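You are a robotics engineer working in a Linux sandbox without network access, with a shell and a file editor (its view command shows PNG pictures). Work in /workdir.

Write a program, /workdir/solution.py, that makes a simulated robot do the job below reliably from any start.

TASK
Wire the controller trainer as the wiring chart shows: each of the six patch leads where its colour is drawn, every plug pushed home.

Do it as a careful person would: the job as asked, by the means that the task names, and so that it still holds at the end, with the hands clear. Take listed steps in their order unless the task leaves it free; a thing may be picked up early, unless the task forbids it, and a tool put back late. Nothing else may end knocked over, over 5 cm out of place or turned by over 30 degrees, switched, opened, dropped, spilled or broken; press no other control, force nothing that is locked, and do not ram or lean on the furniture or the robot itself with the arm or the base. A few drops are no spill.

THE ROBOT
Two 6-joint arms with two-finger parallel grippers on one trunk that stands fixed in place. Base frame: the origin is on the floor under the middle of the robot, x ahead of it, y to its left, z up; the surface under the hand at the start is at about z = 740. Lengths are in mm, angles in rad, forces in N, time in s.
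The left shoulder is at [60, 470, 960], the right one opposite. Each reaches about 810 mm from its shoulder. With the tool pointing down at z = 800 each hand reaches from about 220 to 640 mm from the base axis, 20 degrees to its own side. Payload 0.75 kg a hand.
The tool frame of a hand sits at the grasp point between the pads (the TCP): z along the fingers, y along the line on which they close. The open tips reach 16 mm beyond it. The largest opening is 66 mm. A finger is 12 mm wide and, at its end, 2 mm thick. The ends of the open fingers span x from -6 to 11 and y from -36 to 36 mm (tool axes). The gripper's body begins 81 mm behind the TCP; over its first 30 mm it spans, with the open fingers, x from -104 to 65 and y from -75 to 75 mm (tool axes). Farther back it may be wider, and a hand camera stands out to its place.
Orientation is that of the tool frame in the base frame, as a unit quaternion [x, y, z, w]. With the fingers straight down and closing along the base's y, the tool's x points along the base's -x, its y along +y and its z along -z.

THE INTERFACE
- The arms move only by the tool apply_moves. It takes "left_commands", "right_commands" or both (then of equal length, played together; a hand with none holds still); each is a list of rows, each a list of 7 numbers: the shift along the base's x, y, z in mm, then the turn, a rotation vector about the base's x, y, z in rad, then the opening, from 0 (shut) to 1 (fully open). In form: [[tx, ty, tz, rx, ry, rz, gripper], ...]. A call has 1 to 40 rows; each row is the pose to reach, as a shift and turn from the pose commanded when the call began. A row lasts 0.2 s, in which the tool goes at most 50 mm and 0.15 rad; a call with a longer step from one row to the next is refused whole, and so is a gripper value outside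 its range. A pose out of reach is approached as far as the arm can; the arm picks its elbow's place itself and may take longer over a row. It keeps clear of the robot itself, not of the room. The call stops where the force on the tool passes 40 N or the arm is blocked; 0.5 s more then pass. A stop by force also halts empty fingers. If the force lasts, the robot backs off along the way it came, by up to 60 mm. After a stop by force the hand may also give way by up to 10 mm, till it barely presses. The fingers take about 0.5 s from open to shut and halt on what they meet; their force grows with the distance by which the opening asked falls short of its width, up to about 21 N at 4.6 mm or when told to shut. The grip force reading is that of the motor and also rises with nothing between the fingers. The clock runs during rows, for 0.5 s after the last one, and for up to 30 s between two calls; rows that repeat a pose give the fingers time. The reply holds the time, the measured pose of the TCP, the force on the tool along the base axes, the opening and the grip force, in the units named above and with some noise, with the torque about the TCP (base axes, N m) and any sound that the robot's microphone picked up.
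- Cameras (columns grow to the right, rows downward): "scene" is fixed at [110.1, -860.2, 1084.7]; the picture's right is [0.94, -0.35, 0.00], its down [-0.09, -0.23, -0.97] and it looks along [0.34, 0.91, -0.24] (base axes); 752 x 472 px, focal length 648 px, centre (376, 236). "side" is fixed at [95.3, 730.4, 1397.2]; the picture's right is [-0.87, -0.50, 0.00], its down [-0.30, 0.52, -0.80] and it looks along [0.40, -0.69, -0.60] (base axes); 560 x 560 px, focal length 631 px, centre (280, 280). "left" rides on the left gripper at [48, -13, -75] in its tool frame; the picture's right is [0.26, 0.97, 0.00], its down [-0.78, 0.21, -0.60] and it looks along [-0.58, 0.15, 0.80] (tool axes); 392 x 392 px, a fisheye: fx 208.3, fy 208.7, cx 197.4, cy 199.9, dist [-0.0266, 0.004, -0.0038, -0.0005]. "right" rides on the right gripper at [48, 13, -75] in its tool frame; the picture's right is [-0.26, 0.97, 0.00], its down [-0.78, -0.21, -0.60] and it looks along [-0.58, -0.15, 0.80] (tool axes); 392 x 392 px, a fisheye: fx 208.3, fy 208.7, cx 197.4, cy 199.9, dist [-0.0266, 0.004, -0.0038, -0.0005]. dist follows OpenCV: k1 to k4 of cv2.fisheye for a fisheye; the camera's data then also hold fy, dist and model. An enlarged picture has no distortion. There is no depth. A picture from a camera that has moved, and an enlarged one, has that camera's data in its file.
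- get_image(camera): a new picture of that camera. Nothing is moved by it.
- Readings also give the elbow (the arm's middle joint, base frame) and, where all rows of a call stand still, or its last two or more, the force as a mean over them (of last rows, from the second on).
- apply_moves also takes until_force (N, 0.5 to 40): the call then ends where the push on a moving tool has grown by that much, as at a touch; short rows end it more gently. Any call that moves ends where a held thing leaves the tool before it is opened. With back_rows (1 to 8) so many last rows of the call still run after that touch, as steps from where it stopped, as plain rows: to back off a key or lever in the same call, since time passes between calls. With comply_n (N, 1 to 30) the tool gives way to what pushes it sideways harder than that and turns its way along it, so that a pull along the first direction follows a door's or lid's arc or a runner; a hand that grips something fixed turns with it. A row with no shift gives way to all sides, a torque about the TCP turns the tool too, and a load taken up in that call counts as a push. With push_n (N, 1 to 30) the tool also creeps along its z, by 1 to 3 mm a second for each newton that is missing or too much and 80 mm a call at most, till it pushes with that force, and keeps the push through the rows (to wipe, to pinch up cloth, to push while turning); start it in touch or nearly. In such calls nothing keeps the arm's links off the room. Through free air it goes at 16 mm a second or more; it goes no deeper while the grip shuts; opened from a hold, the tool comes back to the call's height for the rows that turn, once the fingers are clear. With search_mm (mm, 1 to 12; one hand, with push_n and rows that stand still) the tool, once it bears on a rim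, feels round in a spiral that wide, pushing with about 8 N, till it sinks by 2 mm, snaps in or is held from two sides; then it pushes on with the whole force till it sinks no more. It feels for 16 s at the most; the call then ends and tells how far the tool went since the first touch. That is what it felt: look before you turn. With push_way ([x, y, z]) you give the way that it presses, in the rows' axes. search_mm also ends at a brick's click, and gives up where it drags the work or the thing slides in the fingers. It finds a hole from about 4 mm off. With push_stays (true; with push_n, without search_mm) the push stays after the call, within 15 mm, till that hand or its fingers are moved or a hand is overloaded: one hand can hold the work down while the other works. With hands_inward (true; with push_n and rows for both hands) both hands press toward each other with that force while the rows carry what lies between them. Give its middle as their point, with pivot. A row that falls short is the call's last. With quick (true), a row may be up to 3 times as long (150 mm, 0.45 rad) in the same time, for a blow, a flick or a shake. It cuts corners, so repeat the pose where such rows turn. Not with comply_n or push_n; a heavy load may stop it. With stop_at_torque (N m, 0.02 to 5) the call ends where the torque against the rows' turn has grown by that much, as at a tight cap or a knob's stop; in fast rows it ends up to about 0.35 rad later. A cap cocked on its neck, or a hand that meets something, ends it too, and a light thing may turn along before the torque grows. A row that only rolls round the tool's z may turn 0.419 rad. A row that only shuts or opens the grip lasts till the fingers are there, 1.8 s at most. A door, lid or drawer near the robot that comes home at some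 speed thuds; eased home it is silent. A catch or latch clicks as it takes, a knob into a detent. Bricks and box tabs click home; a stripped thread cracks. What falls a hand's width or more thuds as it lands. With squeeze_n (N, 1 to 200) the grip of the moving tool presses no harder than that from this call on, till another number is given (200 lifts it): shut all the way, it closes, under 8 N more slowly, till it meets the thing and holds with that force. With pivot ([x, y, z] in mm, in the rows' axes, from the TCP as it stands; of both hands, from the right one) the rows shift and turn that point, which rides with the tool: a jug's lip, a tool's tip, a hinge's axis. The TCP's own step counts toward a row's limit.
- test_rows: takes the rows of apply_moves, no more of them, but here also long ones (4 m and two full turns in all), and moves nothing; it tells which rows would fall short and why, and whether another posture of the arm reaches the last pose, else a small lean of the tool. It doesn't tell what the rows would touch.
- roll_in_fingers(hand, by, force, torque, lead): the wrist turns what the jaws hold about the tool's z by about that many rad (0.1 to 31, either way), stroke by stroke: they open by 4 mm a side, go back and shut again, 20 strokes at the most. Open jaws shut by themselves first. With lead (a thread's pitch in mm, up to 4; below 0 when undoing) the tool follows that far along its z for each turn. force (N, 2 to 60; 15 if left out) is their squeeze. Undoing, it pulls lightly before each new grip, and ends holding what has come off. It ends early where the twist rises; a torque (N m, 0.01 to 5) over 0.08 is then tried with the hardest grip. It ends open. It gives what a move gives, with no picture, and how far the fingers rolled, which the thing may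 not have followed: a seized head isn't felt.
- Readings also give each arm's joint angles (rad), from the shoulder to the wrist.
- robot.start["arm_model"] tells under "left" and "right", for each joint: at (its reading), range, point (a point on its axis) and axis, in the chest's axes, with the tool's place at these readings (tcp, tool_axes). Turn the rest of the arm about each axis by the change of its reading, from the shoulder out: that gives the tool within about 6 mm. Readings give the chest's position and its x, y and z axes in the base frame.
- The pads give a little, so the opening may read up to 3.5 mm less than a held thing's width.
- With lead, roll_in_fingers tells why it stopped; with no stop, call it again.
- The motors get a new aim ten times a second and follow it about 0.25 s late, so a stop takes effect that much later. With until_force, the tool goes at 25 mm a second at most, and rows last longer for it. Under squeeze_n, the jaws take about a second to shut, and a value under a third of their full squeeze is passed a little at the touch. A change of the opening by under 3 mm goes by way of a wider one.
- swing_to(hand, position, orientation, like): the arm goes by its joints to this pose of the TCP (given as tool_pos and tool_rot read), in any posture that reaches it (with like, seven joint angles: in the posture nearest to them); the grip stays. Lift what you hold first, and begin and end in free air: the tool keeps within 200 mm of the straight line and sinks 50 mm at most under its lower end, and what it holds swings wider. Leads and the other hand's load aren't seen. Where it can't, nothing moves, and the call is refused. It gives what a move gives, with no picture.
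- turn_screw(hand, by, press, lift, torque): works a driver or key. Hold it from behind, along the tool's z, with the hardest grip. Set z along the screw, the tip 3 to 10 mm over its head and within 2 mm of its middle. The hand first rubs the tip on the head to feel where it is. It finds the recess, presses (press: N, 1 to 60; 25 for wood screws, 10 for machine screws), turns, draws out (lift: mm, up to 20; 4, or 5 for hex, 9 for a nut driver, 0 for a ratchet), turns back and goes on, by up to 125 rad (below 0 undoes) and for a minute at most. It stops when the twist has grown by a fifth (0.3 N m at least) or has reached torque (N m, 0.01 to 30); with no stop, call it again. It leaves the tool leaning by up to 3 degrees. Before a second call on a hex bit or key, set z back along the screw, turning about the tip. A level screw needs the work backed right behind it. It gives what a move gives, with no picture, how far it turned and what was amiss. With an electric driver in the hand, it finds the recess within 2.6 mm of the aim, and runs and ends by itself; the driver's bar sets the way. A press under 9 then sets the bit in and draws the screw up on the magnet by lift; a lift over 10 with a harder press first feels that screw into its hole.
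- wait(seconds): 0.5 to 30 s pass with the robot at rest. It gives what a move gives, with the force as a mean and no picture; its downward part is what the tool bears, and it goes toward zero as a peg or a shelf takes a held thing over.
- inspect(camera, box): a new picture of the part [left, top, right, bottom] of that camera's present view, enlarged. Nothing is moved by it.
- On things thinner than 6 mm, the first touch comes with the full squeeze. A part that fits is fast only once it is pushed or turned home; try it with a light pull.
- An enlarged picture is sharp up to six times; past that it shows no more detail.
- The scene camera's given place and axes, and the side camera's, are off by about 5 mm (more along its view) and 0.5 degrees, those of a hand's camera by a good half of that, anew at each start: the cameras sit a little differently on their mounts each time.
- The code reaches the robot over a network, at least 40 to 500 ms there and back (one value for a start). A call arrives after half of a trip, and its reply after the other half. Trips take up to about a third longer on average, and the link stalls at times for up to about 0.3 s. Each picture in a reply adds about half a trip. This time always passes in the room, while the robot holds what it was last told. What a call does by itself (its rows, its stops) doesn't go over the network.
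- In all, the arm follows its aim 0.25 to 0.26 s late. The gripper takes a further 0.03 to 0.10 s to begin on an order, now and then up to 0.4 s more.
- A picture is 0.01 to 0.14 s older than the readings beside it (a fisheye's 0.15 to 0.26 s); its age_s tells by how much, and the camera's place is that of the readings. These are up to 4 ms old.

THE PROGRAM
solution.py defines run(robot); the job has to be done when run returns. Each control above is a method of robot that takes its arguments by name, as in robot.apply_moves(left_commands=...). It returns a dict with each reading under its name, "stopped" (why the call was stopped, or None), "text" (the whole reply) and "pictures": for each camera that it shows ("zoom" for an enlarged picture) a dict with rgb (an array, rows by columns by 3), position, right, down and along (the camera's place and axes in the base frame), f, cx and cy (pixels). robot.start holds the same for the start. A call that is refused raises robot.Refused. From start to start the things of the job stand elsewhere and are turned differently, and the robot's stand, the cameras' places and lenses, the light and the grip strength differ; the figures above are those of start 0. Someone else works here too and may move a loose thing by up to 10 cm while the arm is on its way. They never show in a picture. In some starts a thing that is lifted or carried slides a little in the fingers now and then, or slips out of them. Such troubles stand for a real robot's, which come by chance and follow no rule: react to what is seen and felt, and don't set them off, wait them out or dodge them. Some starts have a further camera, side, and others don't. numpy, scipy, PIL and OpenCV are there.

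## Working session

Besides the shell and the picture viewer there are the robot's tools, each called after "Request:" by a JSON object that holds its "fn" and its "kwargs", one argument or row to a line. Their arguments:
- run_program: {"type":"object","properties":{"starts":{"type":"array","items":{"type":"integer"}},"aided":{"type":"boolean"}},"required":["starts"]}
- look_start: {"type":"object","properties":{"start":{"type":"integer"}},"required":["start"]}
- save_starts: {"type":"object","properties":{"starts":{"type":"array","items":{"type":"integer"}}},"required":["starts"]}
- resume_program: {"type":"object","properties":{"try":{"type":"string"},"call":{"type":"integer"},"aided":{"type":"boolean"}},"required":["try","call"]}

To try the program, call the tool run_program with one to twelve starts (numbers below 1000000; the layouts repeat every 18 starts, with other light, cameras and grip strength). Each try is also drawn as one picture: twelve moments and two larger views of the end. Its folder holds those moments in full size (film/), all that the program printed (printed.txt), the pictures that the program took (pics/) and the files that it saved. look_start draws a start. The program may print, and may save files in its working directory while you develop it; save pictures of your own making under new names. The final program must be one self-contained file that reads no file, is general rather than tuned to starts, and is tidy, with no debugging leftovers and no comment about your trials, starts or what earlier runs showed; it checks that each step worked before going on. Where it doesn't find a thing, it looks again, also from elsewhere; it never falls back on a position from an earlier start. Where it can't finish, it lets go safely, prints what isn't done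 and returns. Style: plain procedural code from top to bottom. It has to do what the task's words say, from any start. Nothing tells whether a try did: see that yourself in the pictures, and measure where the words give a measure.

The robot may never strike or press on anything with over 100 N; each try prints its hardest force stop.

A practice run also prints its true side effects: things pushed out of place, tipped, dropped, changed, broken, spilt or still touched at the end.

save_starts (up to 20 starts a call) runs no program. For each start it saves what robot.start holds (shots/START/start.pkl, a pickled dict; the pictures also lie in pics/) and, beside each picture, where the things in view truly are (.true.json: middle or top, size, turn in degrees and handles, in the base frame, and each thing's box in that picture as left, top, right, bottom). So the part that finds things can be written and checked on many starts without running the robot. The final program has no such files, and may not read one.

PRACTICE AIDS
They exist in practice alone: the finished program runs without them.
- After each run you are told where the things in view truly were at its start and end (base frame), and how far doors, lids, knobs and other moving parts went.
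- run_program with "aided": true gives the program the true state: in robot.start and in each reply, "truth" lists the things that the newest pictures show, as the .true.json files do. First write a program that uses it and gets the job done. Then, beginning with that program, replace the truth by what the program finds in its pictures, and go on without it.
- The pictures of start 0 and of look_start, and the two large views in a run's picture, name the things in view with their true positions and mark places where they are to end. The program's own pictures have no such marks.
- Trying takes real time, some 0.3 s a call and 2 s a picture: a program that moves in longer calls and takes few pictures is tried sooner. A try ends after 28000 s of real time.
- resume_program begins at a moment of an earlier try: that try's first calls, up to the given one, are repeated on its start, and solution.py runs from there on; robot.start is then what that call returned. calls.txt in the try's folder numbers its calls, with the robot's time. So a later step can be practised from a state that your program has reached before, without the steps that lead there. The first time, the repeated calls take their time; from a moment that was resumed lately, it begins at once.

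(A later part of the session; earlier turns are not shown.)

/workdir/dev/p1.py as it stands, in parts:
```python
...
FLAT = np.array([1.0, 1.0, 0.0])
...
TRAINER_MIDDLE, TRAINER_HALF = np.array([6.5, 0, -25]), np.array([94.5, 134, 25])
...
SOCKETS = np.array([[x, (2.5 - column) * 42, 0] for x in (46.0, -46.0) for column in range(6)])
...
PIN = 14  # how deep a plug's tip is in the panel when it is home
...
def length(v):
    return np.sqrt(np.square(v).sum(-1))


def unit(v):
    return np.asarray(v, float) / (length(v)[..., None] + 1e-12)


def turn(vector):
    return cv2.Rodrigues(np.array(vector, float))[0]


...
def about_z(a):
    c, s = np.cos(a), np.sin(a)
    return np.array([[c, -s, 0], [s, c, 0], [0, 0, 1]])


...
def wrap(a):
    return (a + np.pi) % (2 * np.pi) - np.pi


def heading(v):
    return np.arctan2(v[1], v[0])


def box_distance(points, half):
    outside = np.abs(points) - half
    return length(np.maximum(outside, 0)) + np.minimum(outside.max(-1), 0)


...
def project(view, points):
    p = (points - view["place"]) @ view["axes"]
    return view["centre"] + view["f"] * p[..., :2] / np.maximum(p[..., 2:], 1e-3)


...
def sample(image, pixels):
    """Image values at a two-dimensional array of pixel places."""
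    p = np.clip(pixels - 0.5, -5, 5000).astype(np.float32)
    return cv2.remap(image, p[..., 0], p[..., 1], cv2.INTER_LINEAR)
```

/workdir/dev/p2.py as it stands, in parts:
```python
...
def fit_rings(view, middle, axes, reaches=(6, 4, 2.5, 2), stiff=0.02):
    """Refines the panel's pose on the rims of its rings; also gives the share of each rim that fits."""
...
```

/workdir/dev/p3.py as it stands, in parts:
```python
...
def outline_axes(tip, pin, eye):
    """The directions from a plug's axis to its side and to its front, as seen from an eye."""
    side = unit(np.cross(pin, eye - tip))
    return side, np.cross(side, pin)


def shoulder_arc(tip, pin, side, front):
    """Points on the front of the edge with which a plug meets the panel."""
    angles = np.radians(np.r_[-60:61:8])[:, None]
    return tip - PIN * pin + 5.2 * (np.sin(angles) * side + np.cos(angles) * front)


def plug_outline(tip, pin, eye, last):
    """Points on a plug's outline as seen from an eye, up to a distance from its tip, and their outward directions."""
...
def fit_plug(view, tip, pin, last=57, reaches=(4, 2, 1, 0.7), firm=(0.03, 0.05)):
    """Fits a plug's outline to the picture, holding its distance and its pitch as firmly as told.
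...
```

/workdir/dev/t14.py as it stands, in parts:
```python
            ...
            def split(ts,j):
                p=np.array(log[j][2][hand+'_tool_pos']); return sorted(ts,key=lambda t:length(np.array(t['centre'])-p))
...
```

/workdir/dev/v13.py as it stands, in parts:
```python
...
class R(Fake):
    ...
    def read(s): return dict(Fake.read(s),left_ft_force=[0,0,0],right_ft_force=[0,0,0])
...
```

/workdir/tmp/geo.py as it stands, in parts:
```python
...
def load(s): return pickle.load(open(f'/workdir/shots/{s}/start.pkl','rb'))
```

View /workdir/tmp/a.png

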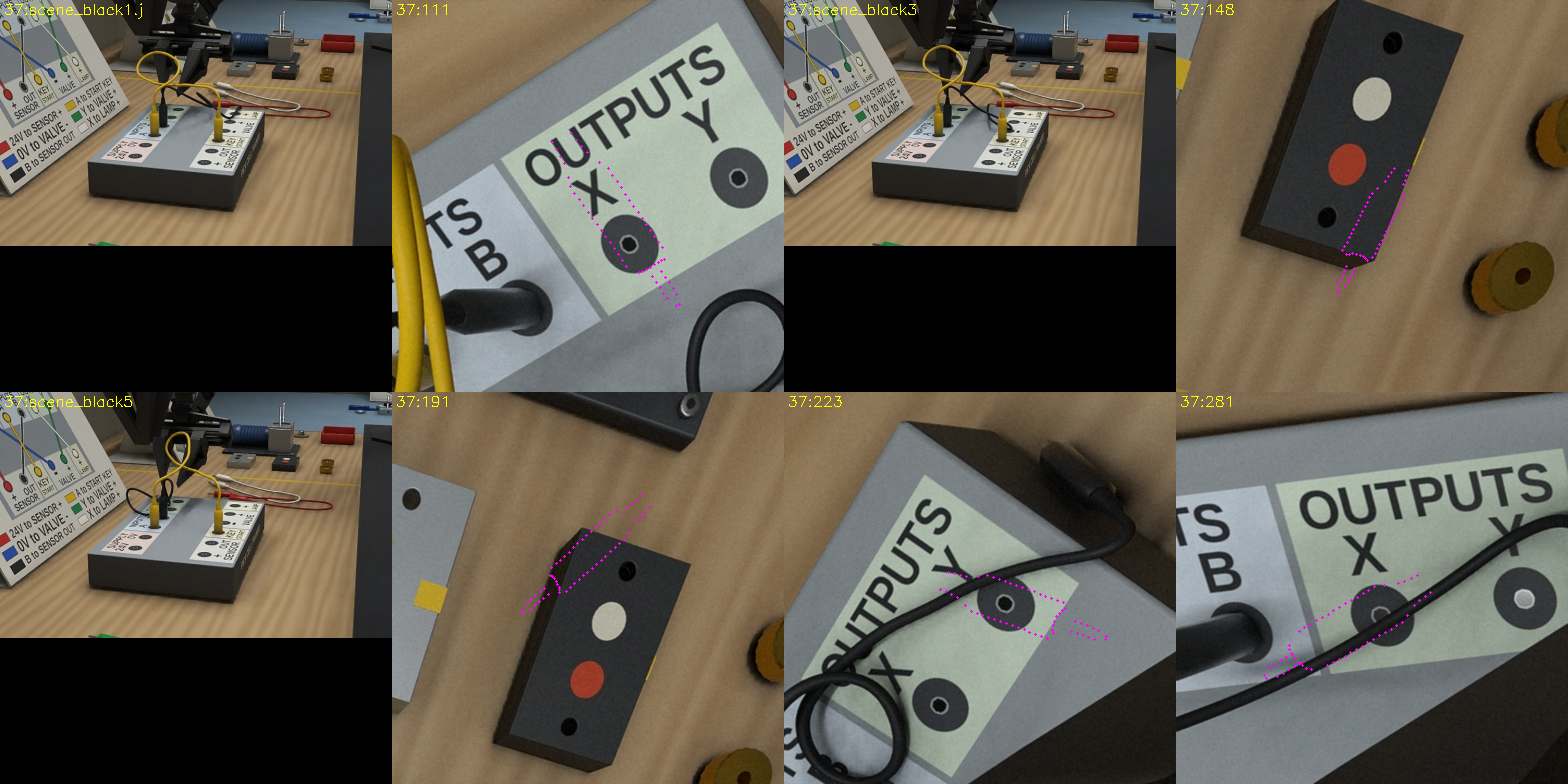

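```bash
cd /workdir/dev; python brief.py 023_start36 | sed 's/sweep[^s]*//g' | cut -c1-200 | tail -22; python - <<'E'
import pickle,numpy as np
np.set_printoptions(precision=0,suppress=True,linewidth=200)
st,log=pickle.load(open('/workdir/runs/023_start36/calls.pkl','rb'))
s=pickle.load(open(sorted(__import__('glob').glob('/workdir/runs/023_start36/state_11*.pkl'))[0],'rb')); print(s['panel'][0],s['edge'],np.degrees(np.arctan2(s['panel'][1][1,0],s['panel'][1][0,0])))
last=None
for i in range(1160,1245):
    name,kw,r=log[i]
    h='left' if 'left_commands' in kw else 'right' if 'right_commands' in kw else None
    T=[(np.array(t['centre']).astype(int).tolist(),t['yaw']) for t in r.get('truth',[]) if t['name']=='green plug']
    if h and (T!=last): print(i+1,h[0],len(kw[h+'_commands']),np.array(r[h+'_tool_pos']),r[h+'_gripper_width'],r.get('heard',''),T); last=T
E
```

```text
 344 +39s blue 2 5: c P9(c6.0 s0 l) Ml90>334,162@-100 c c G11.2
 380 +59s blue 3 6: c P9(c1.9 s0 l) c c G11.2 kSNAP
 408 +60s white 0 6: c x81 c P4(c0.7 s79 r) Mr90>405,-177@0 c c G11.2
 451 +69s white 1 7: c x86..x88 c P4(c0.3 s-27 r) c c G11.2 kSNAP
 471 +34s white 2 7: x99 x100 c P11(c5.8 s0 r) Mr90>339,-118@100 x102 c DOWN[-1.9,6.8,15.2] lost19.4
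 493 +43s white 3 7: c P11(c5.8 s0 r) Mr90>339,-118@100 c c DOWN[-3.5,2.3,3.9] G10.1 !488the_held_thing_left_th lost0.0
 515 +50s white 4 7: c P11(cinf s0 N) Mr115>338,-117@100 c c G11.2
 590 +109s white 5 8: c P11(c1.9 s0 r) c c G11.5 kSNAP 
 615 +52s red 0 8: c c Mr90>308,1@80 c c G11.2
 640 +58s red 1 8: c c Ml90>527,256@0 c x144 G11.2
 695 +98s red 2 9: c c P0(c2.1 s-45 l) c c G11.2 kSNAP
 715 +44s red 3 9: c11 P6(c6.2 s0 l) Ml65>530,230@-100 c15 c16 DOWN[-0.9,1.8,4.4] G0.0 lost0.0
 738 +52s red 4 9: c P6(c5.0 s0 l) Ml90>331,203@-100 c12 c G11.5
 937 +264s red 5 10: c P6(c0.4 s0 l) c c G11.2 kSNAP 
 956 +34s red 6 10: unplug0 0.5
 1012 +133s red 7 8: doubt0 0.0 unplug6 0.7 Ml51>528,255@0
 1090 +116s red 8 9: x234 c x236 c P0(c0.3 s-84 l) c c G11.2 ss kmiss kS
 1136 +68s red 9 10: c P6(c2.8 s0 l) c c G11.2 
 1167 +59s green 0 10: c c Ml50>342,-158@-60 c c G11.2
 1203 +84s green 1 10: c x281 c Mr90>490,-245@60 c c G11.5
 1237 +72s green 2 10: 
 1269 +72s green 3 10: T(-1,-4,2deg,4.7,0.66)
[478.  15. 789.] 277.5954573529498 4.913844756906011
1161 l 30 [ 329. -144.  787.] 10.8  [([340, -151, 781], -151.0), ([410, 192, 746], -40.0)]
1162 l 8 [ 327. -149.  757.] 10.8  [([338, -156, 751], -151.0), ([410, 192, 746], -40.0)]
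1163 l 2 [ 327. -150.  758.] 23.0  [([336, -157, 746], -153.0), ([410, 192, 746], -40.0)]
1194 r 2 [ 335. -150.  755.] 11.5  [([337, -156, 746], -153.0), ([410, 192, 746], -40.0)]
1195 r 8 [ 334. -151.  805.] 11.5  [([335, -158, 796], -153.0), ([410, 192, 746], -40.0)]
1196 r 40 [ 485. -246.  798.] 11.5  [([487, -240, 791], -23.0), ([166, -393, 692], 180.0)]
1197 r 3 [ 484. -246.  797.] 11.5  [([486, -241, 791], -23.0), ([166, -393, 692], 180.0)]
1198 r 9 [ 488. -248.  759.] 11.5  [([490, -244, 753], -22.0), ([165, -394, 693], 171.0)]
1199 r 2 [ 488. -248.  759.] 23.8  [([491, -244, 746], -60.0), ([167, -390, 685], 178.0)]
1200 r 10 [ 486. -250.  804.] 23.8  [([293, -297, 747], -74.0), ([187, -275, 459], -179.0)]
1204 r 15 [ 446. -221.  965.] 23.8  [([86, -323, 8], -64.0), ([125, -365, 6], -92.0)]
```

```bash
cd /workdir/dev; cat t10.py; python t10.py 023 | cut -c1-200
```

```text
import sys,pickle,glob,re
from p1 import *
np.set_printoptions(precision=0,suppress=True,linewidth=220)
for d in sorted(glob.glob(f'/workdir/runs/{sys.argv[1]}_start*')):
    st,log=pickle.load(open(d+'/calls.pkl','rb'))
    S=pickle.load(open(sorted(glob.glob(d+'/state_*.pkl'),key=lambda f:int(f.split('_')[-1][:-4]))[0],'rb'))
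    m,ax=S['panel']; print('==',d[-2:],m,np.degrees(heading(ax[:,0])).round())
    L=open(d+'/log.txt').read().split('\n'); tow=False; mv=None
    for l in L:
        n=re.match(r'\[(\d+)',l)
        if not n: continue
        n=int(n.group(1))
        if '] tow' in l: tow=True
        if '] move' in l: mv=n; ml=l
        if '=====' in l:
            col=l.split()[3]
            if mv and col in('red','green') and 'None' not in ml:
                def P(k):
                    while not log[k][2].get('truth'): k-=1
                    return [np.array(t['centre'])-m*FLAT for t in log[k][2]['truth'] if t['name']==col+' plug']
                a,b=P(mv-1),P(n-1)
                v=re.findall(r'-?\d+\.?\d*',ml.split('move')[1])
                if all(p[2]<780 for p in a) or tow: print('TOW' if tow else '   ',col,mv,[p[:2] for p in a].__repr__().replace('array',''),'->',[p for p in b].__repr__().replace('array',''),'head',v[7])
            mv=None; tow=False
== 36 [478.  15. 789.] 5.0
    red 598 [([ -32., -266.]), ([   5., -293.])] -> [([-172.,  -13.,  746.]), ([   1., -282.,  746.])] head 80.0
TOW red 621 [([-172.,  -13.]), ([   1., -282.])] -> [([ 45., 238., 747.]), ([-89., 227., 750.])] head 0.0
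TOW red 1005 [([48., 81.]), ([-60., 101.])] -> [([-14., 277., 747.]), ([ 29., 259., 746.])] head 0.0
    green 1150 [([ 37., 310.]), ([ 56., 191.])] -> [([-142., -172.,  746.]), ([-68., 177., 746.])] head -60.0
TOW green 1184 [([-142., -172.]), ([-68., 177.])] -> [([-392., -338.,    8.]), ([-353., -380.,    6.])] head 60.0
== 37 [414.  19. 790.] 0.0
== 39 [459.  29. 790.] -3.0
    red 693 [([  99., -267.]), ([ 134., -295.])] -> [([-164.,  -28.,  746.]), ([  32., -260.,  746.])] head 60.0
TOW red 717 [([-164.,  -28.]), ([  32., -260.])] -> [([  0., 263., 747.]), ([-143.,  288.,  746.])] head -60.0
    green 1056 [([ 52., 297.]), ([ 84., 258.])] -> [([-75., 161., 746.]), ([-131., -186.,  746.])] head -60.0
TOW green 1090 [([-75., 161.]), ([-131., -186.])] -> [([ -85., -285.,  746.]), ([  64., -206.,  746.])] head 60.0
== 41 [ 473. -134.  791.] -11.0
    red 562 [([  16., -250.]), ([  42., -292.])] -> [([-123.,  268.,  746.]), ([-137.,  -52.,  746.])] head 40.0
TOW red 592 [([-123.,  268.]), ([-137.,  -52.])] -> [([113., 244., 746.]), ([-144.,  260.,  746.])] head -20.0
    green 720 [([-17., 275.]), ([ 39., 259.])] -> [([-147.,  149.,  747.]), ([ -6., 250., 746.])] head -80.0
TOW green 741 [([-147.,  149.]), ([ -6., 250.])] -> [([  -9., -185.,  746.]), ([ -31., -380.,  746.])] head 100.0
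== 42 [402.  27. 789.] 5.0
    red 535 [([ 125., -275.]), ([ 144., -320.])] -> [([-139.,  -91.,  746.]), ([  49., -292.,  746.])] head 40.0
TOW red 558 [([-139.,  -91.]), ([  49., -292.])] -> [([-29., 207., 746.]), ([-105.,  218.,  746.])] head -60.0
    green 695 [([130., 293.]), ([127., 244.])] -> [([-39., 255., 746.]), ([-147.,  -15.,  746.])] head -40.0
TOW green 718 [([-39., 255.]), ([-147.,  -15.])] -> [([ -88., -306.,  746.]), ([  10., -207.,  746.])] head 60.0
== 43 [471.  68. 790.] 7.0
    red 697 [([ -95., -250.]), ([ -90., -298.])] -> [([-169.,  -56.,  746.]), ([ -89., -298.,  746.])] head 80.0
TOW red 720 [([-169.,  -56.]), ([ -89., -298.])] -> [([ 37., 216., 746.]), ([-161.,  242.,  746.])] head -60.0
    green 890 [([ 75., 276.]), ([ 74., 226.])] -> [([-157., -174.,  746.]), ([-73., 184., 746.])] head -80.0
TOW green 924 [([-157., -174.]), ([-73., 184.])] -> [([  95., -224.,  750.]), ([-166., -283.,  746.])] head 20.0
== 44 [470. -56. 791.] 1.0
    red 770 [([  -7., -211.]), ([  24., -227.])] -> [([-163.,  -18.,  746.]), ([  -8., -188.,  757.])] head 40.0
TOW red 796 [([-163.,  -18.]), ([  -8., -188.])] -> [([ 53., 188., 746.]), ([-115.,  313.,  746.])] head -80.0
TOW red 850 [([ 53., 188.]), ([-115.,  313.])] -> [([ 63., 457., 746.]), ([ 26., 176., 747.])] head -100.0
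    green 1074 [([ 79., 298.]), ([109., 270.])] -> [([-55., 166., 746.]), ([-150., -130.,  746.])] head -60.0
TOW green 1101 [([-55., 166.]), ([-150., -130.])] -> [([-298., -384.,  736.]), ([  67., -263.,  746.])] head 60.0
TOW green 1170 [([-298., -384.]), ([  67., -263.])] -> [([-310., -415.,  665.]), ([ -20., -272.,  746.])] head 60.0
== 47 [501. -94. 790.] -1.0
    red 679 [([  95., -258.]), ([ 140., -279.])] -> [([-149.,  198.,  746.]), ([ -88., -155.,  746.])] head 80.0
TOW red 717 [([-149.,  198.]), ([ -88., -155.])] -> [([ -4., 254., 747.]), ([-144.,  301.,  746.])] head -60.0
    green 861 [([ 85., 341.]), ([ 79., 292.])] -> [([-164.,  167.,  746.]), ([ 54., 287., 746.])] head -100.0
TOW green 884 [([-164.,  167.]), ([ 54., 287.])] -> [([  23., -240.,  746.]), ([ -28., -436.,  746.])] head 100.0
TOW green 935 [([  23., -240.]), ([ -28., -436.])] -> [([  67., -218.,  746.]), ([ -42., -420.,  746.])] head 80.0
== 49 [491.  27. 790.] 7.0
    red 797 [([ -51., -260.]), ([ -31., -305.])] -> [([-147.,  139.,  746.]), ([ -99., -150.,  746.])] head 60.0
TOW red 828 [([-147.,  139.]), ([ -99., -150.])] -> [([ 40., 259., 749.]), ([-129.,  284.,  746.])] head -60.0
    green 929 [([124., 281.]), ([153., 242.])] -> [([-97., 138., 746.]), ([-137., -177.,  746.])] head -40.0
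TOW green 962 [([-97., 138.]), ([-137., -177.])] -> [([ -90., -285.,  746.]), ([  95., -255.,  746.])] head 0.0
== 50 [438. -92. 790.] 1.0
    red 653 [([-227.,  -55.]), ([  57., -197.])] -> [([-218.,  -60.,  746.]), ([-150.,  163.,  746.])] head 80.0
TOW red 676 [([-218.,  -60.]), ([-150.,  163.])] -> [([-97., 275., 746.]), ([ 81., 222., 746.])] head -20.0
    green 884 [([ 88., 333.]), ([132., 310.])] -> [([ 61., 336., 746.]), ([-158.,  202.,  746.])] head -80.0
TOW green 911 [([ 61., 336.]), ([-158.,  202.])] -> [([-119., -274.,  746.]), ([  75., -252.,  746.])] head 40.0
== 51 [412.  20. 789.] -8.0
    red 675 [([  51., -268.]), ([  75., -311.])] -> [([-147.,   26.,  746.]), ([ -71., -174.,  746.])] head 20.0
TOW red 702 [([-147.,   26.]), ([ -71., -174.])] -> [([102., 252., 746.]), ([-62., 212., 749.])] head 0.0
    green 823 [([-52., 277.]), ([ -4., 257.])] -> [([-123.,  108.,  746.]), ([-165., -101.,  746.])] head -20.0
TOW green 850 [([-123.,  108.]), ([-165., -101.])] -> [([-108., -251.,  746.]), ([  -1., -255.,  746.])] head 60.0
== 52 [406.  31. 790.] -1.0
```

```bash
cd /workdir/dev; cat > t18.py <<'E'
import sys,pickle,glob
from p1 import *
np.set_printoptions(precision=0,suppress=True,linewidth=220)
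for a in sys.argv[2:]:
    s,n=a.split(':'); d=f'/workdir/runs/{sys.argv[1]}_start{s}'; n=int(n)
    st,log=pickle.load(open(d+'/calls.pkl','rb'))
    S=pickle.load(open(sorted(glob.glob(d+'/state_*.pkl'))[0],'rb')); m=S['panel'][0]*FLAT+[0,0,740]
    i=next(i for i in range(n,n+30) if any(len(v)>20 for k,v in log[i][1].items() if 'commands' in k) and [v for k,v in log[i][1].items() if 'commands' in k][0][0][6]==0)
    h='left' if 'left_commands' in log[i][1] else 'right'
    prev=next(log[j][2] for j in range(i-1,0,-1) if h+'_tool_pos' in log[j][2])
    p0=np.array(prev[h+'_tool_pos']); a0=Rotation.from_quat(prev[h+'_tool_rot']).as_matrix()
    T=min([t for t in prev['truth'] if t['name'].endswith('plug')],key=lambda t:length(np.array(t['centre'])-p0))
    print('==',a,i+1,T, [l for l in open(d+'/log.txt') if l.startswith(f'[{n} ') and 'move' in l][0][:150])
    for r in log[i][1][h+'_commands'][::3]:
        A=turn(r[3:6])@a0; print(p0+r[:3]-m,'z',(100*A[:,2]),'x',100*A[:,0])
E
python t18.py 023 36:1184 44:1101 39:1090
```

```text
== 36:1184 1196 {'name': 'green plug', 'centre': [335.0, -158.0, 796.0], 'size': [12.0, 12.0, 57.0], 'yaw': -153.0, 'tilt': 90, 'foot_top_z': [788.0, 803.0]} [1184 2166s] move right [90.  0.  0.  0.] [ 490.5 -244.9  744.9] 60.0 [[428.0, -505.0, 959.0]]

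[-143. -164.   87.] z [   2.   -4. -100.] x [-51.  86.  -4.]
[-137. -195.  123.] z [   1.   -5. -100.] x [-55.  83.  -4.]
[-117. -277.  148.] z [  -0.   -5. -100.] x [-66.  75.  -3.]
[ -96. -359.  173.] z [   2.   -3. -100.] x [-73.  68.  -4.]
[ -72. -440.  201.] z [   8.   -2. -100.] x [-79.  61.  -8.]
[ -52. -522.  215.] z [ 11.  -4. -99.] x [-84.  52. -12.]
[ -43. -482.  199.] z [   7.   -3. -100.] x [-96.  28.  -8.]
[ -34. -443.  182.] z [   4.   -3. -100.] x [-100.    2.   -4.]
[ -25. -405.  165.] z [   1.   -3. -100.] x [-97. -23.  -0.]
[ -16. -366.  149.] z [  -1.   -3. -100.] x [-89. -46.   3.]
[  -8. -328.  132.] z [  -2.   -4. -100.] x [-75. -66.   4.]
[   1. -290.  115.] z [  -2.   -4. -100.] x [-58. -81.   4.]
[   5. -266.   83.] z [  -2.   -4. -100.] x [-45. -89.   5.]
[   4. -266.   47.] z [  -2.   -4. -100.] x [-45. -89.   5.]
== 44:1101 1114 {'name': 'green plug', 'centre': [325.0, -185.0, 797.0], 'size': [12.0, 12.0, 57.0], 'yaw': -134.0, 'tilt': 91, 'foot_top_z': [791.0, 804.0]} [1101 1987s] move right [90.  0.  9.  0.] [ 545.3 -316.5  747.3] 60.0 [[329.0, -250.0, 846.0], [421.0, -578.0, 961.0]]

[-147. -126.   89.] z [   1.   -6. -100.] x [-77.  64.  -5.]
[-147. -156.  115.] z [  -2.   -9. -100.] x [-79.  62.  -4.]
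[-137. -234.  121.] z [ -8. -12. -99.] x [-83.  56.   0.]
[-118. -315.  149.] z [ -7.  -8. -99.] x [-85.  53.   2.]
[ -94. -394.  180.] z [  -1.   -5. -100.] x [-86.  52.  -1.]
[ -75. -474.  198.] z [   2.   -5. -100.] x [-88.  48.  -4.]
[ -54. -516.  211.] z [   5.   -6. -100.] x [-93.  36.  -7.]
[ -37. -481.  196.] z [   1.   -4. -100.] x [-99.  13.  -2.]
[ -20. -447.  182.] z [  -2.   -4. -100.] x [-100.  -10.    2.]
[  -3. -412.  167.] z [  -4.   -4. -100.] x [-95. -31.   5.]
[  31. -344.  136.] z [  -6.   -5. -100.] x [-74. -67.   8.]
[  65. -275.  105.] z [  -5.   -5. -100.] x [-43. -90.   7.]
[  62. -276.   49.] z [  -5.   -5. -100.] x [-42. -90.   7.]
[  62. -276.   49.] z [  -5.   -5. -100.] x [-42. -90.   7.]
== 39:1090 1102 {'name': 'green plug', 'centre': [327.0, -160.0, 795.0], 'size': [12.0, 12.0, 57.0], 'yaw': -176.0, 'tilt': 91, 'foot_top_z': [789.0, 801.0]} [1090 2025s] move right [90.  0.  0.  0.] [ 518.7 -184.2  746.1] 60.0 [[410.0, -491.0, 960.0]]

[-134. -171.   88.] z [  -0.    4. -100.] x [ -5. 100.   4.]
[-129. -201.  124.] z [  -2.    2. -100.] x [-11.  99.   3.]
[-108. -279.  149.] z [  -2.    2. -100.] x [-26.  96.   3.]
[ -86. -357.  174.] z [   1.    4. -100.] x [-38.  93.   3.]
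[ -61. -435.  203.] z [   7.    5. -100.] x [-47.  88.   1.]
[ -40. -515.  218.] z [ 10.   3. -99.] x [-57.  82.  -3.]
[ -27. -475.  204.] z [   6.    4. -100.] x [-77.  63.  -2.]
[ -15. -437.  190.] z [   2.    4. -100.] x [-92.  40.   0.]
[  -2. -398.  175.] z [  -1.    4. -100.] x [-99.  15.   2.]
[  10. -360.  161.] z [  -3.    4. -100.] x [-99. -10.   3.]
[  23. -322.  147.] z [  -4.    3. -100.] x [-94. -34.   3.]
[  35. -284.  133.] z [  -4.    3. -100.] x [-84. -55.   1.]
[  48. -246.  119.] z [  -3.    4. -100.] x [-69. -72.  -1.]
[  61. -209.  105.] z [  -0.    6. -100.] x [-51. -86.  -5.]
```

```bash
cd /workdir/dev; cat > t19.py <<'E'
import sys,pickle,glob,re
from p1 import *
np.set_printoptions(precision=0,suppress=True,linewidth=220)
rows=[]
for d in sorted(glob.glob('/workdir/runs/019_start*')+glob.glob('/workdir/runs/023_start*')):
    fs=sorted(glob.glob(d+'/state_*.pkl'),key=lambda f:int(f.split('_')[-1][:-4]))
    st,log=pickle.load(open(d+'/calls.pkl','rb'))
    L=open(d+'/log.txt').read().split('\n')
    steps=[];cur=[]
    for l in L:
        cur.append(l)
        if '=====' in l: steps.append(cur); cur=[]
    def confirms(ls):
        out=[]
        for l in ls:
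            if ' confirm ' in l:
                v=list(map(float,re.findall(r'-?\d+\.?\d*',l.split('confirm')[1])))
                if v[0]>.65: out.append((np.array(v[1:4]),np.radians(v[4]),v[5]))
        return out
    for a,b in zip(steps,steps[1:]):
        ip=[i for i,l in enumerate(a) if '] plan ' in l]
        if not ip or not any('SNAP' in l for l in a): continue
        pre=confirms(a[:ip[0]]); post=confirms(a[ip[0]:])
        if len(pre)!=2 or not post: continue
        n=int(re.match(r'\[(\d+)',a[-1]).group(1)); S=pickle.load(open(f'{d}/state_{n}.pkl','rb')); m,ax=S['panel']
        col,sock=a[ip[0]].split('plan ')[1].split()[:2]; sock=int(sock)
        if sock not in S['seated']: continue
        Q,P=sorted(pre,key=lambda p:length(p[0]-post[0][0]))
        tl=lambda p:p[0]-27*about_z(p[1])[:,0]
        c=heading(tl(Q)-tl(P)); t0=wrap(c-P[1]-np.pi)+wrap(Q[1]-c)
        be=np.radians(float([l for l in a if '] bearing' in l][-1].split('bearing')[1].split()[3]))
        sp=m+ax@SOCKETS[sock]
        tw=t0+wrap(be-Q[1])-wrap(heading(sp-tl(P))-P[1]-np.pi)
        ib=[i for i,l in enumerate(b) if '] plan ' in l or 'trouble' in l]
        nx=confirms(b[:ib[0]] if ib else b)
        wall=lambda p:box_distance(((p-m)@ax-TRAINER_MIDDLE)[:2],TRAINER_HALF[:2])
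        rows.append((col,round(np.degrees(tw)),d[-11:],round(np.degrees(t0)),round(length((tl(P)-sp)*FLAT)),round(wall(P[0])),(round(wall(nx[0][0])),round(length(nx[0][0]-P[0])),round(length((tl(nx[0])-sp)*FLAT)),nx[0][2]) if nx else None, sum('SNAP' in l for l in a)))
for r in sorted(rows,key=lambda r:(r[0] not in('black','yellow'),abs(r[1]))):
    if r[0] in('black','yellow') or not r[6] or r[6][1]>40: print(*r)
print(len(rows))
E
python t19.py
```

```text
black -1 019_start24 -43 211 99 (74, 26, 165, 1.0) 1
black -1 023_start44 -103 215 76 (24, 72, 126, 2.0) 1
black -2 023_start37 -6 213 99 None 1
black -2 023_start37 -34 209 98 None 1
black -3 023_start41 -179 210 87 (66, 22, 168, 21.0) 1
black -8 023_start37 73 190 102 None 1
black -11 023_start37 12 216 116 (20, 109, 147, 2.0) 1
black 15 019_start27 -19 146 40 (29, 12, 132, 2.0) 1
yellow -16 019_start18 179 221 87 (86, 5, 203, 2.0) 1
yellow -25 023_start39 179 228 80 (82, 3, 226, 2.0) 1
black 46 019_start35 -202 228 45 (30, 17, 178, 1.0) 1
yellow 48 023_start36 180 221 87 (63, 42, 197, 2.0) 1
yellow -233 019_start33 -180 151 49 (53, 15, 146, 21.0) 1
yellow -233 023_start51 -180 151 50 (53, 15, 146, 24.0) 1
yellow -243 019_start22 -180 154 40 (25, 19, 135, 15.0) 1
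yellow -265 019_start34 -179 146 39 (28, 15, 135, 22.0) 1
yellow -265 023_start52 -181 145 38 (28, 15, 135, 20.0) 1
yellow -279 023_start43 -180 150 33 (23, 15, 133, 20.0) 1
yellow -303 023_start41 -73 168 38 (40, 45, 181, 23.0) 1
yellow -321 019_start30 -178 181 39 (63, 53, 175, 10.0) 1
yellow -322 023_start44 -180 159 28 (14, 17, 151, 2.0) 1
yellow -332 019_start31 -169 148 32 (22, 15, 132, 0.0) 1
yellow -332 023_start49 -168 150 33 (27, 16, 133, 17.0) 1
yellow -333 019_start32 -179 153 42 (30, 15, 141, 8.0) 1
yellow -333 023_start50 -179 153 42 (29, 15, 141, 15.0) 1
black 334 023_start43 179 168 52 (31, 24, 136, 2.0) 1
black 350 019_start34 179 137 31 (18, 14, 128, 1.0) 1
black 351 023_start36 180 157 54 (42, 17, 142, 20.0) 1
black 352 019_start18 179 160 56 (42, 20, 142, 21.0) 1
black 353 019_start20 180 173 61 (42, 24, 142, 16.0) 1
black 354 023_start52 179 136 30 (17, 14, 127, 1.0) 1
yellow -355 019_start27 -181 164 47 (33, 18, 144, 8.0) 1
yellow -355 019_start28 -180 158 47 (32, 18, 138, 18.0) 1
black 357 019_start31 181 190 52 (33, 19, 160, 1.0) 1
black 358 019_start33 180 148 39 (24, 17, 132, 1.0) 1
black 358 023_start49 180 191 53 (36, 19, 166, 2.0) 1
yellow -363 023_start47 -180 213 62 (51, 10, 187, -1.0) 1
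black 363 023_start51 180 149 40 (24, 17, 133, 4.0) 1
black 370 023_start51 212 208 83 (76, 24, 171, 1.0) 1
yellow -382 019_start20 -180 203 53 (46, 7, 182, -1.0) 1
yellow -382 019_start24 -180 150 45 (32, 15, 138, 12.0) 1
yellow -382 023_start42 -180 151 46 (32, 15, 139, 8.0) 1
black 384 019_start22 180 200 53 (37, 18, 172, 1.0) 1
black 387 019_start32 180 212 84 (52, 32, 161, 0.0) 1
yellow -387 019_start35 -179 202 50 (43, 12, 180, -1.0) 1
black 387 023_start50 180 212 84 (48, 39, 158, 0.0) 1
black 391 023_start37 191 183 41 None 1
black 392 019_start24 180 212 38 (28, 17, 174, 0.0) 1
black 392 023_start42 180 214 39 (28, 18, 176, 2.0) 1
black 393 019_start28 180 225 38 (19, 21, 173, 2.0) 1
black 394 019_start30 180 215 67 (38, 33, 148, 3.0) 1
black 395 023_start47 179 208 32 (27, 5, 174, 2.0) 1
yellow -397 023_start37 -181 179 37 (21, 16, 158, 2.0) 1
black 407 023_start39 180 210 46 (37, 9, 178, 1.0) 1
red 0 019_start35 161 174 130 (168, 79, 177, 8.0) 1
red -12 023_start43 106 129 74 (49, 51, 80, 1.0) 2
green -23 023_start49 -88 168 126 (147, 43, 166, 10.0) 1
blue 24 019_start33 24 176 118 (82, 50, 137, -1.0) 1
green 25 023_start44 0 156 137 (97, 64, 150, 1.0) 1
blue 26 019_start28 -207 201 136 (97, 42, 149, 2.0) 1
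green 32 019_start20 -97 225 179 (66, 122, 106, 24.0) 1
red -34 019_start24 75 162 125 (84, 45, 95, 2.0) 1
green 35 023_start51 -147 182 125 (92, 42, 97, -1.0) 1
red -46 019_start20 -153 209 88 (56, 48, 114, 17.0) 1
white 46 023_start41 97 182 74 (35, 51, 116, 4.0) 1
blue -52 019_start18 -42 211 51 (13, 45, 137, 24.0) 1
green 59 019_start33 -90 208 174 (125, 57, 157, 2.0) 1
green 60 019_start27 -28 167 127 (80, 56, 109, 3.0) 1
green -325 019_start30 -21 203 125 (91, 49, 116, 3.0) 1
blue -330 019_start20 -180 213 149 (67, 92, 118, 6.0) 1
red 340 019_start28 144 132 75 (38, 44, 55, 2.0) 1
green 356 023_start39 46 132 75 (33, 47, 64, 2.0) 1
red 363 023_start44 47 109 52 (93, 41, 99, 26.0) 1
red 364 023_start47 139 188 124 (84, 43, 93, 1.0) 1
blue -371 019_start22 -180 195 107 (57, 58, 123, -1.0) 1
white 387 019_start34 103 208 100 (66, 41, 140, 2.0) 1
blue -390 019_start35 -164 208 129 (67, 64, 128, 6.0) 1
white 398 023_start44 143 206 94 (63, 43, 155, -0.0) 1
139
```

```bash
cd /workdir/dev; cat > h7.py <<'E'
import glob,re,pickle
import numpy as np
def cases(runs='023'):
    out=[]
    for d in sorted(glob.glob(f'/workdir/runs/{runs}_start*')):
        peck=None
        for l in open(d+'/log.txt'):
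            if 'peck SNAP' in l: peck=float(re.findall(r'-?\d+\.?\d*',l.split('SNAP')[1])[2])
            m=re.search(r'#(\d+)\] standing (\d+) (\w+) (\S+) true (\S+)',l)
            if m: out.append((d,int(m[1]),int(m[2]),m[3],float(m[4]),None if m[5]=='None' else round(float(m[5])-.01,1),peck)); peck=None
    return out
if __name__=='__main__':
    C=cases(); print(len(C))
    for c in C:
        if abs(c[4])>.8 or (c[5] or 0)>.4: print(c[0][-2:],*c[1:])
    print(np.percentile([c[6] for c in C if c[5]==0 and c[6]],[0,5,25,50,75,95,100]))
    for col in('red','green','blue','yellow','black','white'): print(col,sorted(c[4] for c in C if c[3]==col and not c[5]))
E
python h7.py
```

```text
154
36 36 3 black 0.5 1.0 -13.2
36 65 1 blue 1.0 1.0 -14.0
36 121 11 white 3.0 None -14.1
36 134 11 white 1.0 None -13.5
36 155 0 red 2.75 0.0 -14.6
36 173 6 red 3.5 2.7 -13.1
36 186 6 red 3.25 3.0 -10.8
36 199 6 red 3.75 3.0 -11.2
36 212 6 red 3.5 2.3 -12.2
36 229 0 red 4.25 10.7 None
36 258 0 red 1.0 1.0 -12.0
37 40 3 black 1.5 1.0 -13.4
39 68 7 black 1.0 0.7 -2.5
39 159 11 white 1.75 None -13.2
39 223 0 red 0.75 0.7 -13.1
39 319 10 green 0.75 0.7 -12.8
41 15 2 yellow 0.75 0.7 -13.9
41 154 0 red 1.25 1.0 -12.7
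42 55 7 black -0.75 1.3 -12.3
43 24 8 yellow 0.75 0.7 -13.7
43 100 4 white 1.5 None -14.4
43 203 0 red 2.75 3.0 -11.1
44 148 11 white 1.75 None -12.9
44 190 0 red 1.0 0.7 -13.0
44 206 6 red 1.75 0.0 -13.2
44 210 6 red 4.75 5.0 None
44 271 10 green 0.75 0.7 -12.8
47 105 4 white 3.75 None -13.2
47 148 4 white 1.25 None -13.3
47 162 11 white 1.25 None -14.3
47 232 10 green 1.0 0.7 -13.6
49 121 9 blue 3.0 2.7 -12.9
49 137 9 blue 0.75 0.7 -13.3
49 156 4 white 3.0 None -12.1
49 286 10 green 2.75 0.0 -13.2
50 68 7 black 0.5 0.7 -13.1
50 126 11 white 1.0 None -13.0
50 185 6 red 0.75 0.7 -13.6
50 205 5 green 1.25 0.0 -14.1
50 218 10 green 3.0 2.3 -12.2
50 231 10 green 2.0 2.3 -13.7
50 246 10 green 0.0 2.0 -12.9
51 161 11 white 1.25 None -14.1
51 181 0 red 1.0 1.0 -13.3
51 197 6 red 1.0 0.7 -13.1
51 231 10 green 2.0 2.3 -14.2
[-15.4 -14.7 -14.4 -14.  -13.7 -13.2 -13. ]
red [-0.75, -0.75, -0.75, 0.0, 0.0, 0.0, 0.0, 0.25, 0.25, 0.25, 0.25, 0.25, 0.5, 0.5, 1.75, 2.75]
green [-0.25, -0.25, 0.0, 0.0, 0.25, 0.25, 0.25, 0.25, 0.25, 0.5, 0.5, 0.75, 1.25, 2.75]
blue [0.0, 0.0, 0.0, 0.0, 0.0, 0.0, 0.0, 0.0, 0.0, 0.0, 0.0, 0.0, 0.0, 0.0, 0.25, 0.25, 0.25, 0.25, 0.5]
yellow [0.0, 0.0, 0.0, 0.0, 0.0, 0.0, 0.0, 0.0, 0.0, 0.0, 0.0, 0.25, 0.25, 0.25, 0.25, 0.25, 0.5, 0.5, 0.5, 0.75]
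black [-0.75, -0.75, -0.75, -0.75, -0.25, -0.25, 0.0, 0.0, 0.0, 0.0, 0.0, 0.0, 0.0, 0.0, 0.0, 0.0, 0.25, 0.25, 0.25, 0.25, 0.25, 0.25]
white [-0.5, -0.5, 0.25, 0.5, 0.5, 0.5, 0.5, 0.5, 0.75, 0.75, 0.75, 0.75, 0.75, 0.75, 0.75, 1.0, 1.0, 1.25, 1.25, 1.25, 1.5, 1.75, 1.75, 3.0, 3.0, 3.75]
```

```bash
cd /workdir/dev; cat > h8.py <<'E'
import sys,pickle
from p3 import *
from p2 import begin
ims=[]
for a in sys.argv[1:]:
    s,k,sock=map(int,a.split(':'))
    view,_,(m,ax)=pickle.load(open(f'/workdir/runs/023_start{s}/dbg/{k:03d}.pkl','rb'))
    c=project(view,m+ax@SOCKETS[sock]+16*ax[:,2]); h=int(view['f']*26/length(m+ax@SOCKETS[sock]-view['place']))
    M=np.array([[195/h,0,195-195/h*c[0]],[0,195/h,195-195/h*c[1]]]); im=cv2.warpAffine(view['rgb'][...,::-1],M,(390,390),flags=cv2.INTER_CUBIC)
    im=np.clip(255*(im/255.)**.75,0,255).astype(np.uint8).copy()
    for p in project(view,plug_outline(m+ax@SOCKETS[sock]-PIN*ax[:,2],-ax[:,2],view['place'],57)[0]): cv2.circle(im,tuple((M[:,:2]@(p-.5)+M[:,2]).astype(int)),1,(255,0,255),-1)
    cv2.putText(im,a,(3,14),0,.5,(0,255,255),1); ims.append(im)
while len(ims)%4: ims.append(ims[0]*0)
cv2.imwrite('/workdir/tmp/a.png',np.vstack([np.hstack(ims[i:i+4]) for i in range(0,len(ims),4)]))
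E
python h8.py 36:155:0 44:206:6 49:286:10 50:246:10 36:121:11 39:159:11 43:100:4 44:148:11 47:105:4 49:156:4 42:55:7 50:231:10
```

```text
(no output)
```

View /workdir/tmp/a.png

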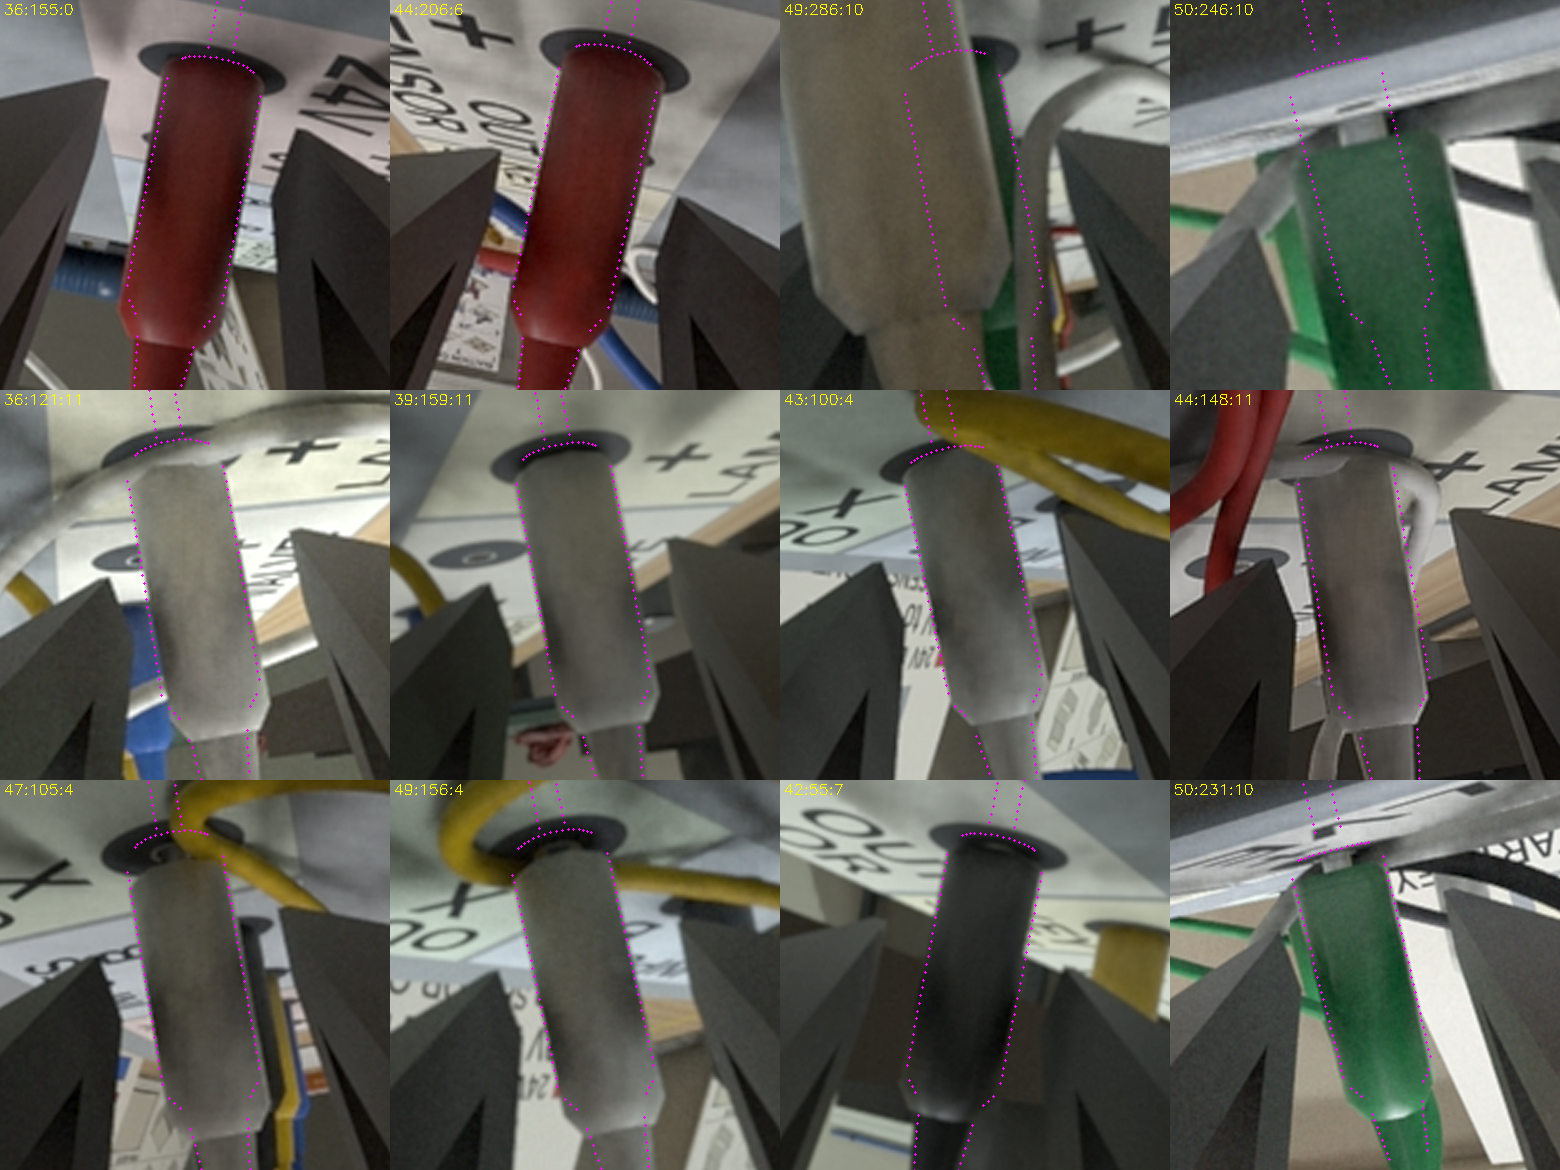

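```bash
cd /workdir/dev; cat > h9.py <<'E'
import pickle,sys
from p3 import *
from h7 import cases
np.set_printoptions(precision=2,suppress=True,linewidth=220)
out=[]
for d,k,sock,col,meas,true,peck in cases():
    if not state.get('d')==d:
        import glob; state.update(pickle.load(open(sorted(glob.glob(d+'/state_*.pkl'))[0],'rb'))); state['d']=d
    view,_,(m,ax)=pickle.load(open(f'{d}/dbg/{k:03d}.pkl','rb')); view.pop('tints',0)
    place,normal=m+ax@SOCKETS[sock],ax[:,2]
    shares=fit_rings(view,m,ax,reaches=(1.5,),stiff=.05)[2]
    rec=dict(d=d[-2:],k=k,sock=sock,col=col,meas=meas,true=true,peck=peck,ring=shares[sock],elev=np.degrees(np.arcsin(unit(view['place']-place)@normal)))
    for name,firm in (('firm',(2,2)),('free',(.15,.3))):
        share,tip,pin=fit_plug(view,place-PIN*normal,-normal,last=44,reaches=(2,1,.7),firm=firm)
        eye=view['place']
        # slide along the axis till the shoulder is on the sight line through the socket
        side,front=outline_axes(tip,pin,eye); n=np.cross(side,unit(place-eye))
        tip=tip+pin*((place-tip)@n/(pin@n)+PIN)
        s,heights=np.linspace(44.4,46.6,7)[:,None],np.arange(-1.5,5,.25)
        edges=[(tip-s*pin+np.interp(s,*PLUG.T)*way,unit(way-.75*pin)) for way in(side,-side)]
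        P=[]
        for points,outward in [*edges,(shoulder_arc(tip,pin,side,front),pin)]:
            inner,outer=(project(view,points-heights[:,None,None]*pin+step*outward) for step in(-.3,.3))
            P.append(((sample(view['tints'],inner)-sample(view['tints'],outer))*(sample(view['mask'],outer)>.99)[...,None]))
        rec[name]=share,P,(tip-PIN*pin-place)@unit(place-eye)
    out.append(rec)
pickle.dump(out,open('/workdir/tmp/h9.pkl','wb'))
E
python h9.py; cat > h10.py <<'E'
import pickle,numpy as np
R=pickle.load(open('/workdir/tmp/h9.pkl','rb')); H=np.arange(-1.5,5,.25)
white={('36',121):3,('44',148):2,('47',105):3.5,('49',156):3,('39',159):1.4}
L=lambda v:np.sqrt((v**2).sum(-1))
def m(r,name,w,c=.3):
    P=[L(p) for p in r[name][1]]; s=sum(a*(p/(p+c)).mean(1) for a,p in zip((1,1,w),P)); return H[s.argmax()]
for name in('firm','free'):
  for w in(0,1,2,3,100):
    E=[];bad=[]
    for r in R:
        t=r['true'] if r['true'] is not None else white.get((r['d'],r['k']),.5 if r['col']=='white' else 5)
        if t>4.5: continue
        e=m(r,name,w)-t; E.append(e)
        if abs(e)>1.05: bad.append(f"{r['d']}:{r['k']}{r['col'][:3]}{e:+.1f}")
    print(name,w,np.median(np.abs(E)).round(2),len(bad),' '.join(bad)[:260])
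print('low quality'); 
for r in R:
    if r['ring']<.3 or r['firm'][0]<.5 or r['elev']<12: print(r['d'],r['k'],r['col'],r['sock'],r['meas'],r['true'],round(r['ring'],2),round(r['firm'][0],2),round(r['free'][0],2),round(r['elev']))
print(np.percentile([r['elev'] for r in R],[0,5,50,95]),np.percentile([r['ring'] for r in R],[0,5,25,50,95]))
E
python h10.py
```

```text
firm 0 0.25 10 36:155red+2.8 36:199red+1.2 36:212red+1.7 36:274red-1.5 41:28yel+1.5 44:164whi+4.2 44:206red+1.8 49:195whi+3.8 49:286gre+2.8 50:205gre+1.2
firm 1 0.25 20 36:155red+2.5 41:187gre-1.5 42:39bla-1.2 42:55bla-2.5 42:175gre-1.2 43:36bla-1.5 43:55bla-1.5 44:190red-2.2 44:206red+1.8 44:258gre-1.5 49:61bla-1.5 49:218red-1.5 49:286gre+2.5 50:205gre+1.2 50:246gre-2.0 51:33bla-1.5 51:60bla-1.5 51:109blu-1.5 52:11yel-1.5 52
firm 2 0.5 56 36:36bla-2.5 36:134whi-2.0 36:155red-1.5 37:11yel-1.5 37:40bla-2.2 37:110bla-1.2 39:52bla-1.5 39:92blu-1.2 39:300gre+3.2 41:15yel-1.4 41:77blu-1.8 41:187gre-1.5 42:27yel-1.5 42:39bla-1.5 42:55bla-2.5 42:71blu-1.5 42:175gre-1.5 43:11yel-1.5 43:36bla-1.5 43:55bl
firm 3 1.5 90 36:24yel-1.2 36:36bla-2.5 36:65blu-2.5 36:78blu-1.5 36:134whi-2.0 36:155red-1.5 37:11yel-1.5 37:40bla-2.2 37:110bla-1.2 37:147bla-1.8 37:190bla-1.5 39:52bla-1.5 39:92blu-1.2 39:130whi-2.0 39:172whi-2.0 39:271red-1.5 39:300gre+3.2 39:319gre-1.7 41:15yel-1.4 41:
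firm 100 1.5 140 36:11yel-1.8 36:24yel-1.5 36:36bla-2.5 36:49bla-1.5 36:65blu-2.5 36:78blu-1.5 36:98whi-2.0 36:121whi-4.5 36:134whi-2.0 36:155red-1.5 36:173red-4.2 36:186red-4.5 36:199red-4.2 36:212red-3.3 36:258red-2.5 37:11yel-1.5 37:28yel-1.5 37:40bla-2.2 37:110bla-1.2 37:1
free 0 0.3 10 36:173red+1.5 36:199red+1.8 41:28yel+1.2 41:110whi-1.2 42:55bla+1.2 42:116whi-1.2 44:164whi+3.0 49:195whi+3.0 49:286gre+2.5 51:218gre+1.2
free 1 0.25 19 37:11yel-1.5 37:110bla-1.2 41:15yel-1.2 41:110whi-1.8 41:187gre-1.5 42:39bla-1.5 42:55bla-2.5 42:116whi-1.2 43:36bla-1.2 44:35yel-1.2 44:134whi-1.8 44:190red-2.2 44:258gre-1.5 49:61bla-1.5 49:286gre-1.5 50:246gre-2.0 51:60bla-1.5 51:109blu-1.5 52:11yel-1.5
free 2 0.3 53 36:36bla-2.5 36:134whi-2.0 36:155red-1.2 37:11yel-1.5 37:40bla-2.2 37:110bla-1.2 39:52bla-1.5 39:92blu-1.2 39:130whi-1.8 39:300gre+3.2 41:15yel-1.2 41:77blu-1.6 41:90blu-1.5 41:110whi-2.0 41:187gre-1.5 42:39bla-1.5 42:55bla-2.5 42:175gre-1.5 43:36bla-1.5 43:55
free 3 1.5 90 36:11yel-1.8 36:24yel-1.2 36:36bla-2.5 36:65blu-2.5 36:78blu-1.5 36:134whi-2.0 36:155red-1.5 36:199red-4.2 37:11yel-1.5 37:28yel-1.5 37:40bla-2.2 37:110bla-1.2 37:147bla-1.8 39:52bla-1.5 39:92blu-1.2 39:108blu-1.2 39:130whi-1.8 39:172whi-2.0 39:271red-1.5 39:3
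free 100 1.5 141 36:11yel-1.8 36:24yel-1.5 36:36bla-2.5 36:49bla-1.5 36:65blu-2.5 36:78blu-1.5 36:98whi-2.0 36:121whi-4.5 36:134whi-2.0 36:155red-1.5 36:173red-4.2 36:186red-4.5 36:199red-4.2 36:212red-3.0 36:258red-2.5 37:11yel-1.5 37:28yel-1.5 37:40bla-2.2 37:110bla-1.5 37:1
low quality
36 212 red 6 3.5 2.3 0.41 0.68 0.69 12
36 225 red 6 -0.75 0.0 0.31 0.56 0.54 9
36 274 red 6 -0.75 0.0 0.44 0.6 0.77 9
39 300 green 5 0.75 0.0 0.28 0.77 0.77 21
41 15 yellow 2 0.75 0.7 0.72 0.76 0.76 11
42 84 blue 9 0.0 0.0 0.53 0.77 0.85 9
42 116 white 11 -0.5 None 0.59 0.64 0.64 9
44 164 white 11 -0.5 None 0.47 0.41 0.42 25
47 162 white 11 1.25 None 0.56 0.63 0.68 11
49 286 green 10 2.75 0.0 0.31 0.26 0.26 22
50 185 red 6 0.75 0.7 0.69 0.76 0.77 9
50 218 green 10 3.0 2.3 0.31 0.64 0.61 8
50 231 green 10 2.0 2.3 0.47 0.8 0.81 4
50 246 green 10 0.0 2.0 0.0 0.49 0.49 7
51 11 yellow 2 0.0 0.0 0.28 0.63 0.63 18
51 123 blue 9 0.0 0.0 0.72 0.76 0.86 12
[ 3.57115289 10.42043451 19.90160151 23.86809819] [0.        0.375     0.6640625 0.71875   0.78125  ]
```

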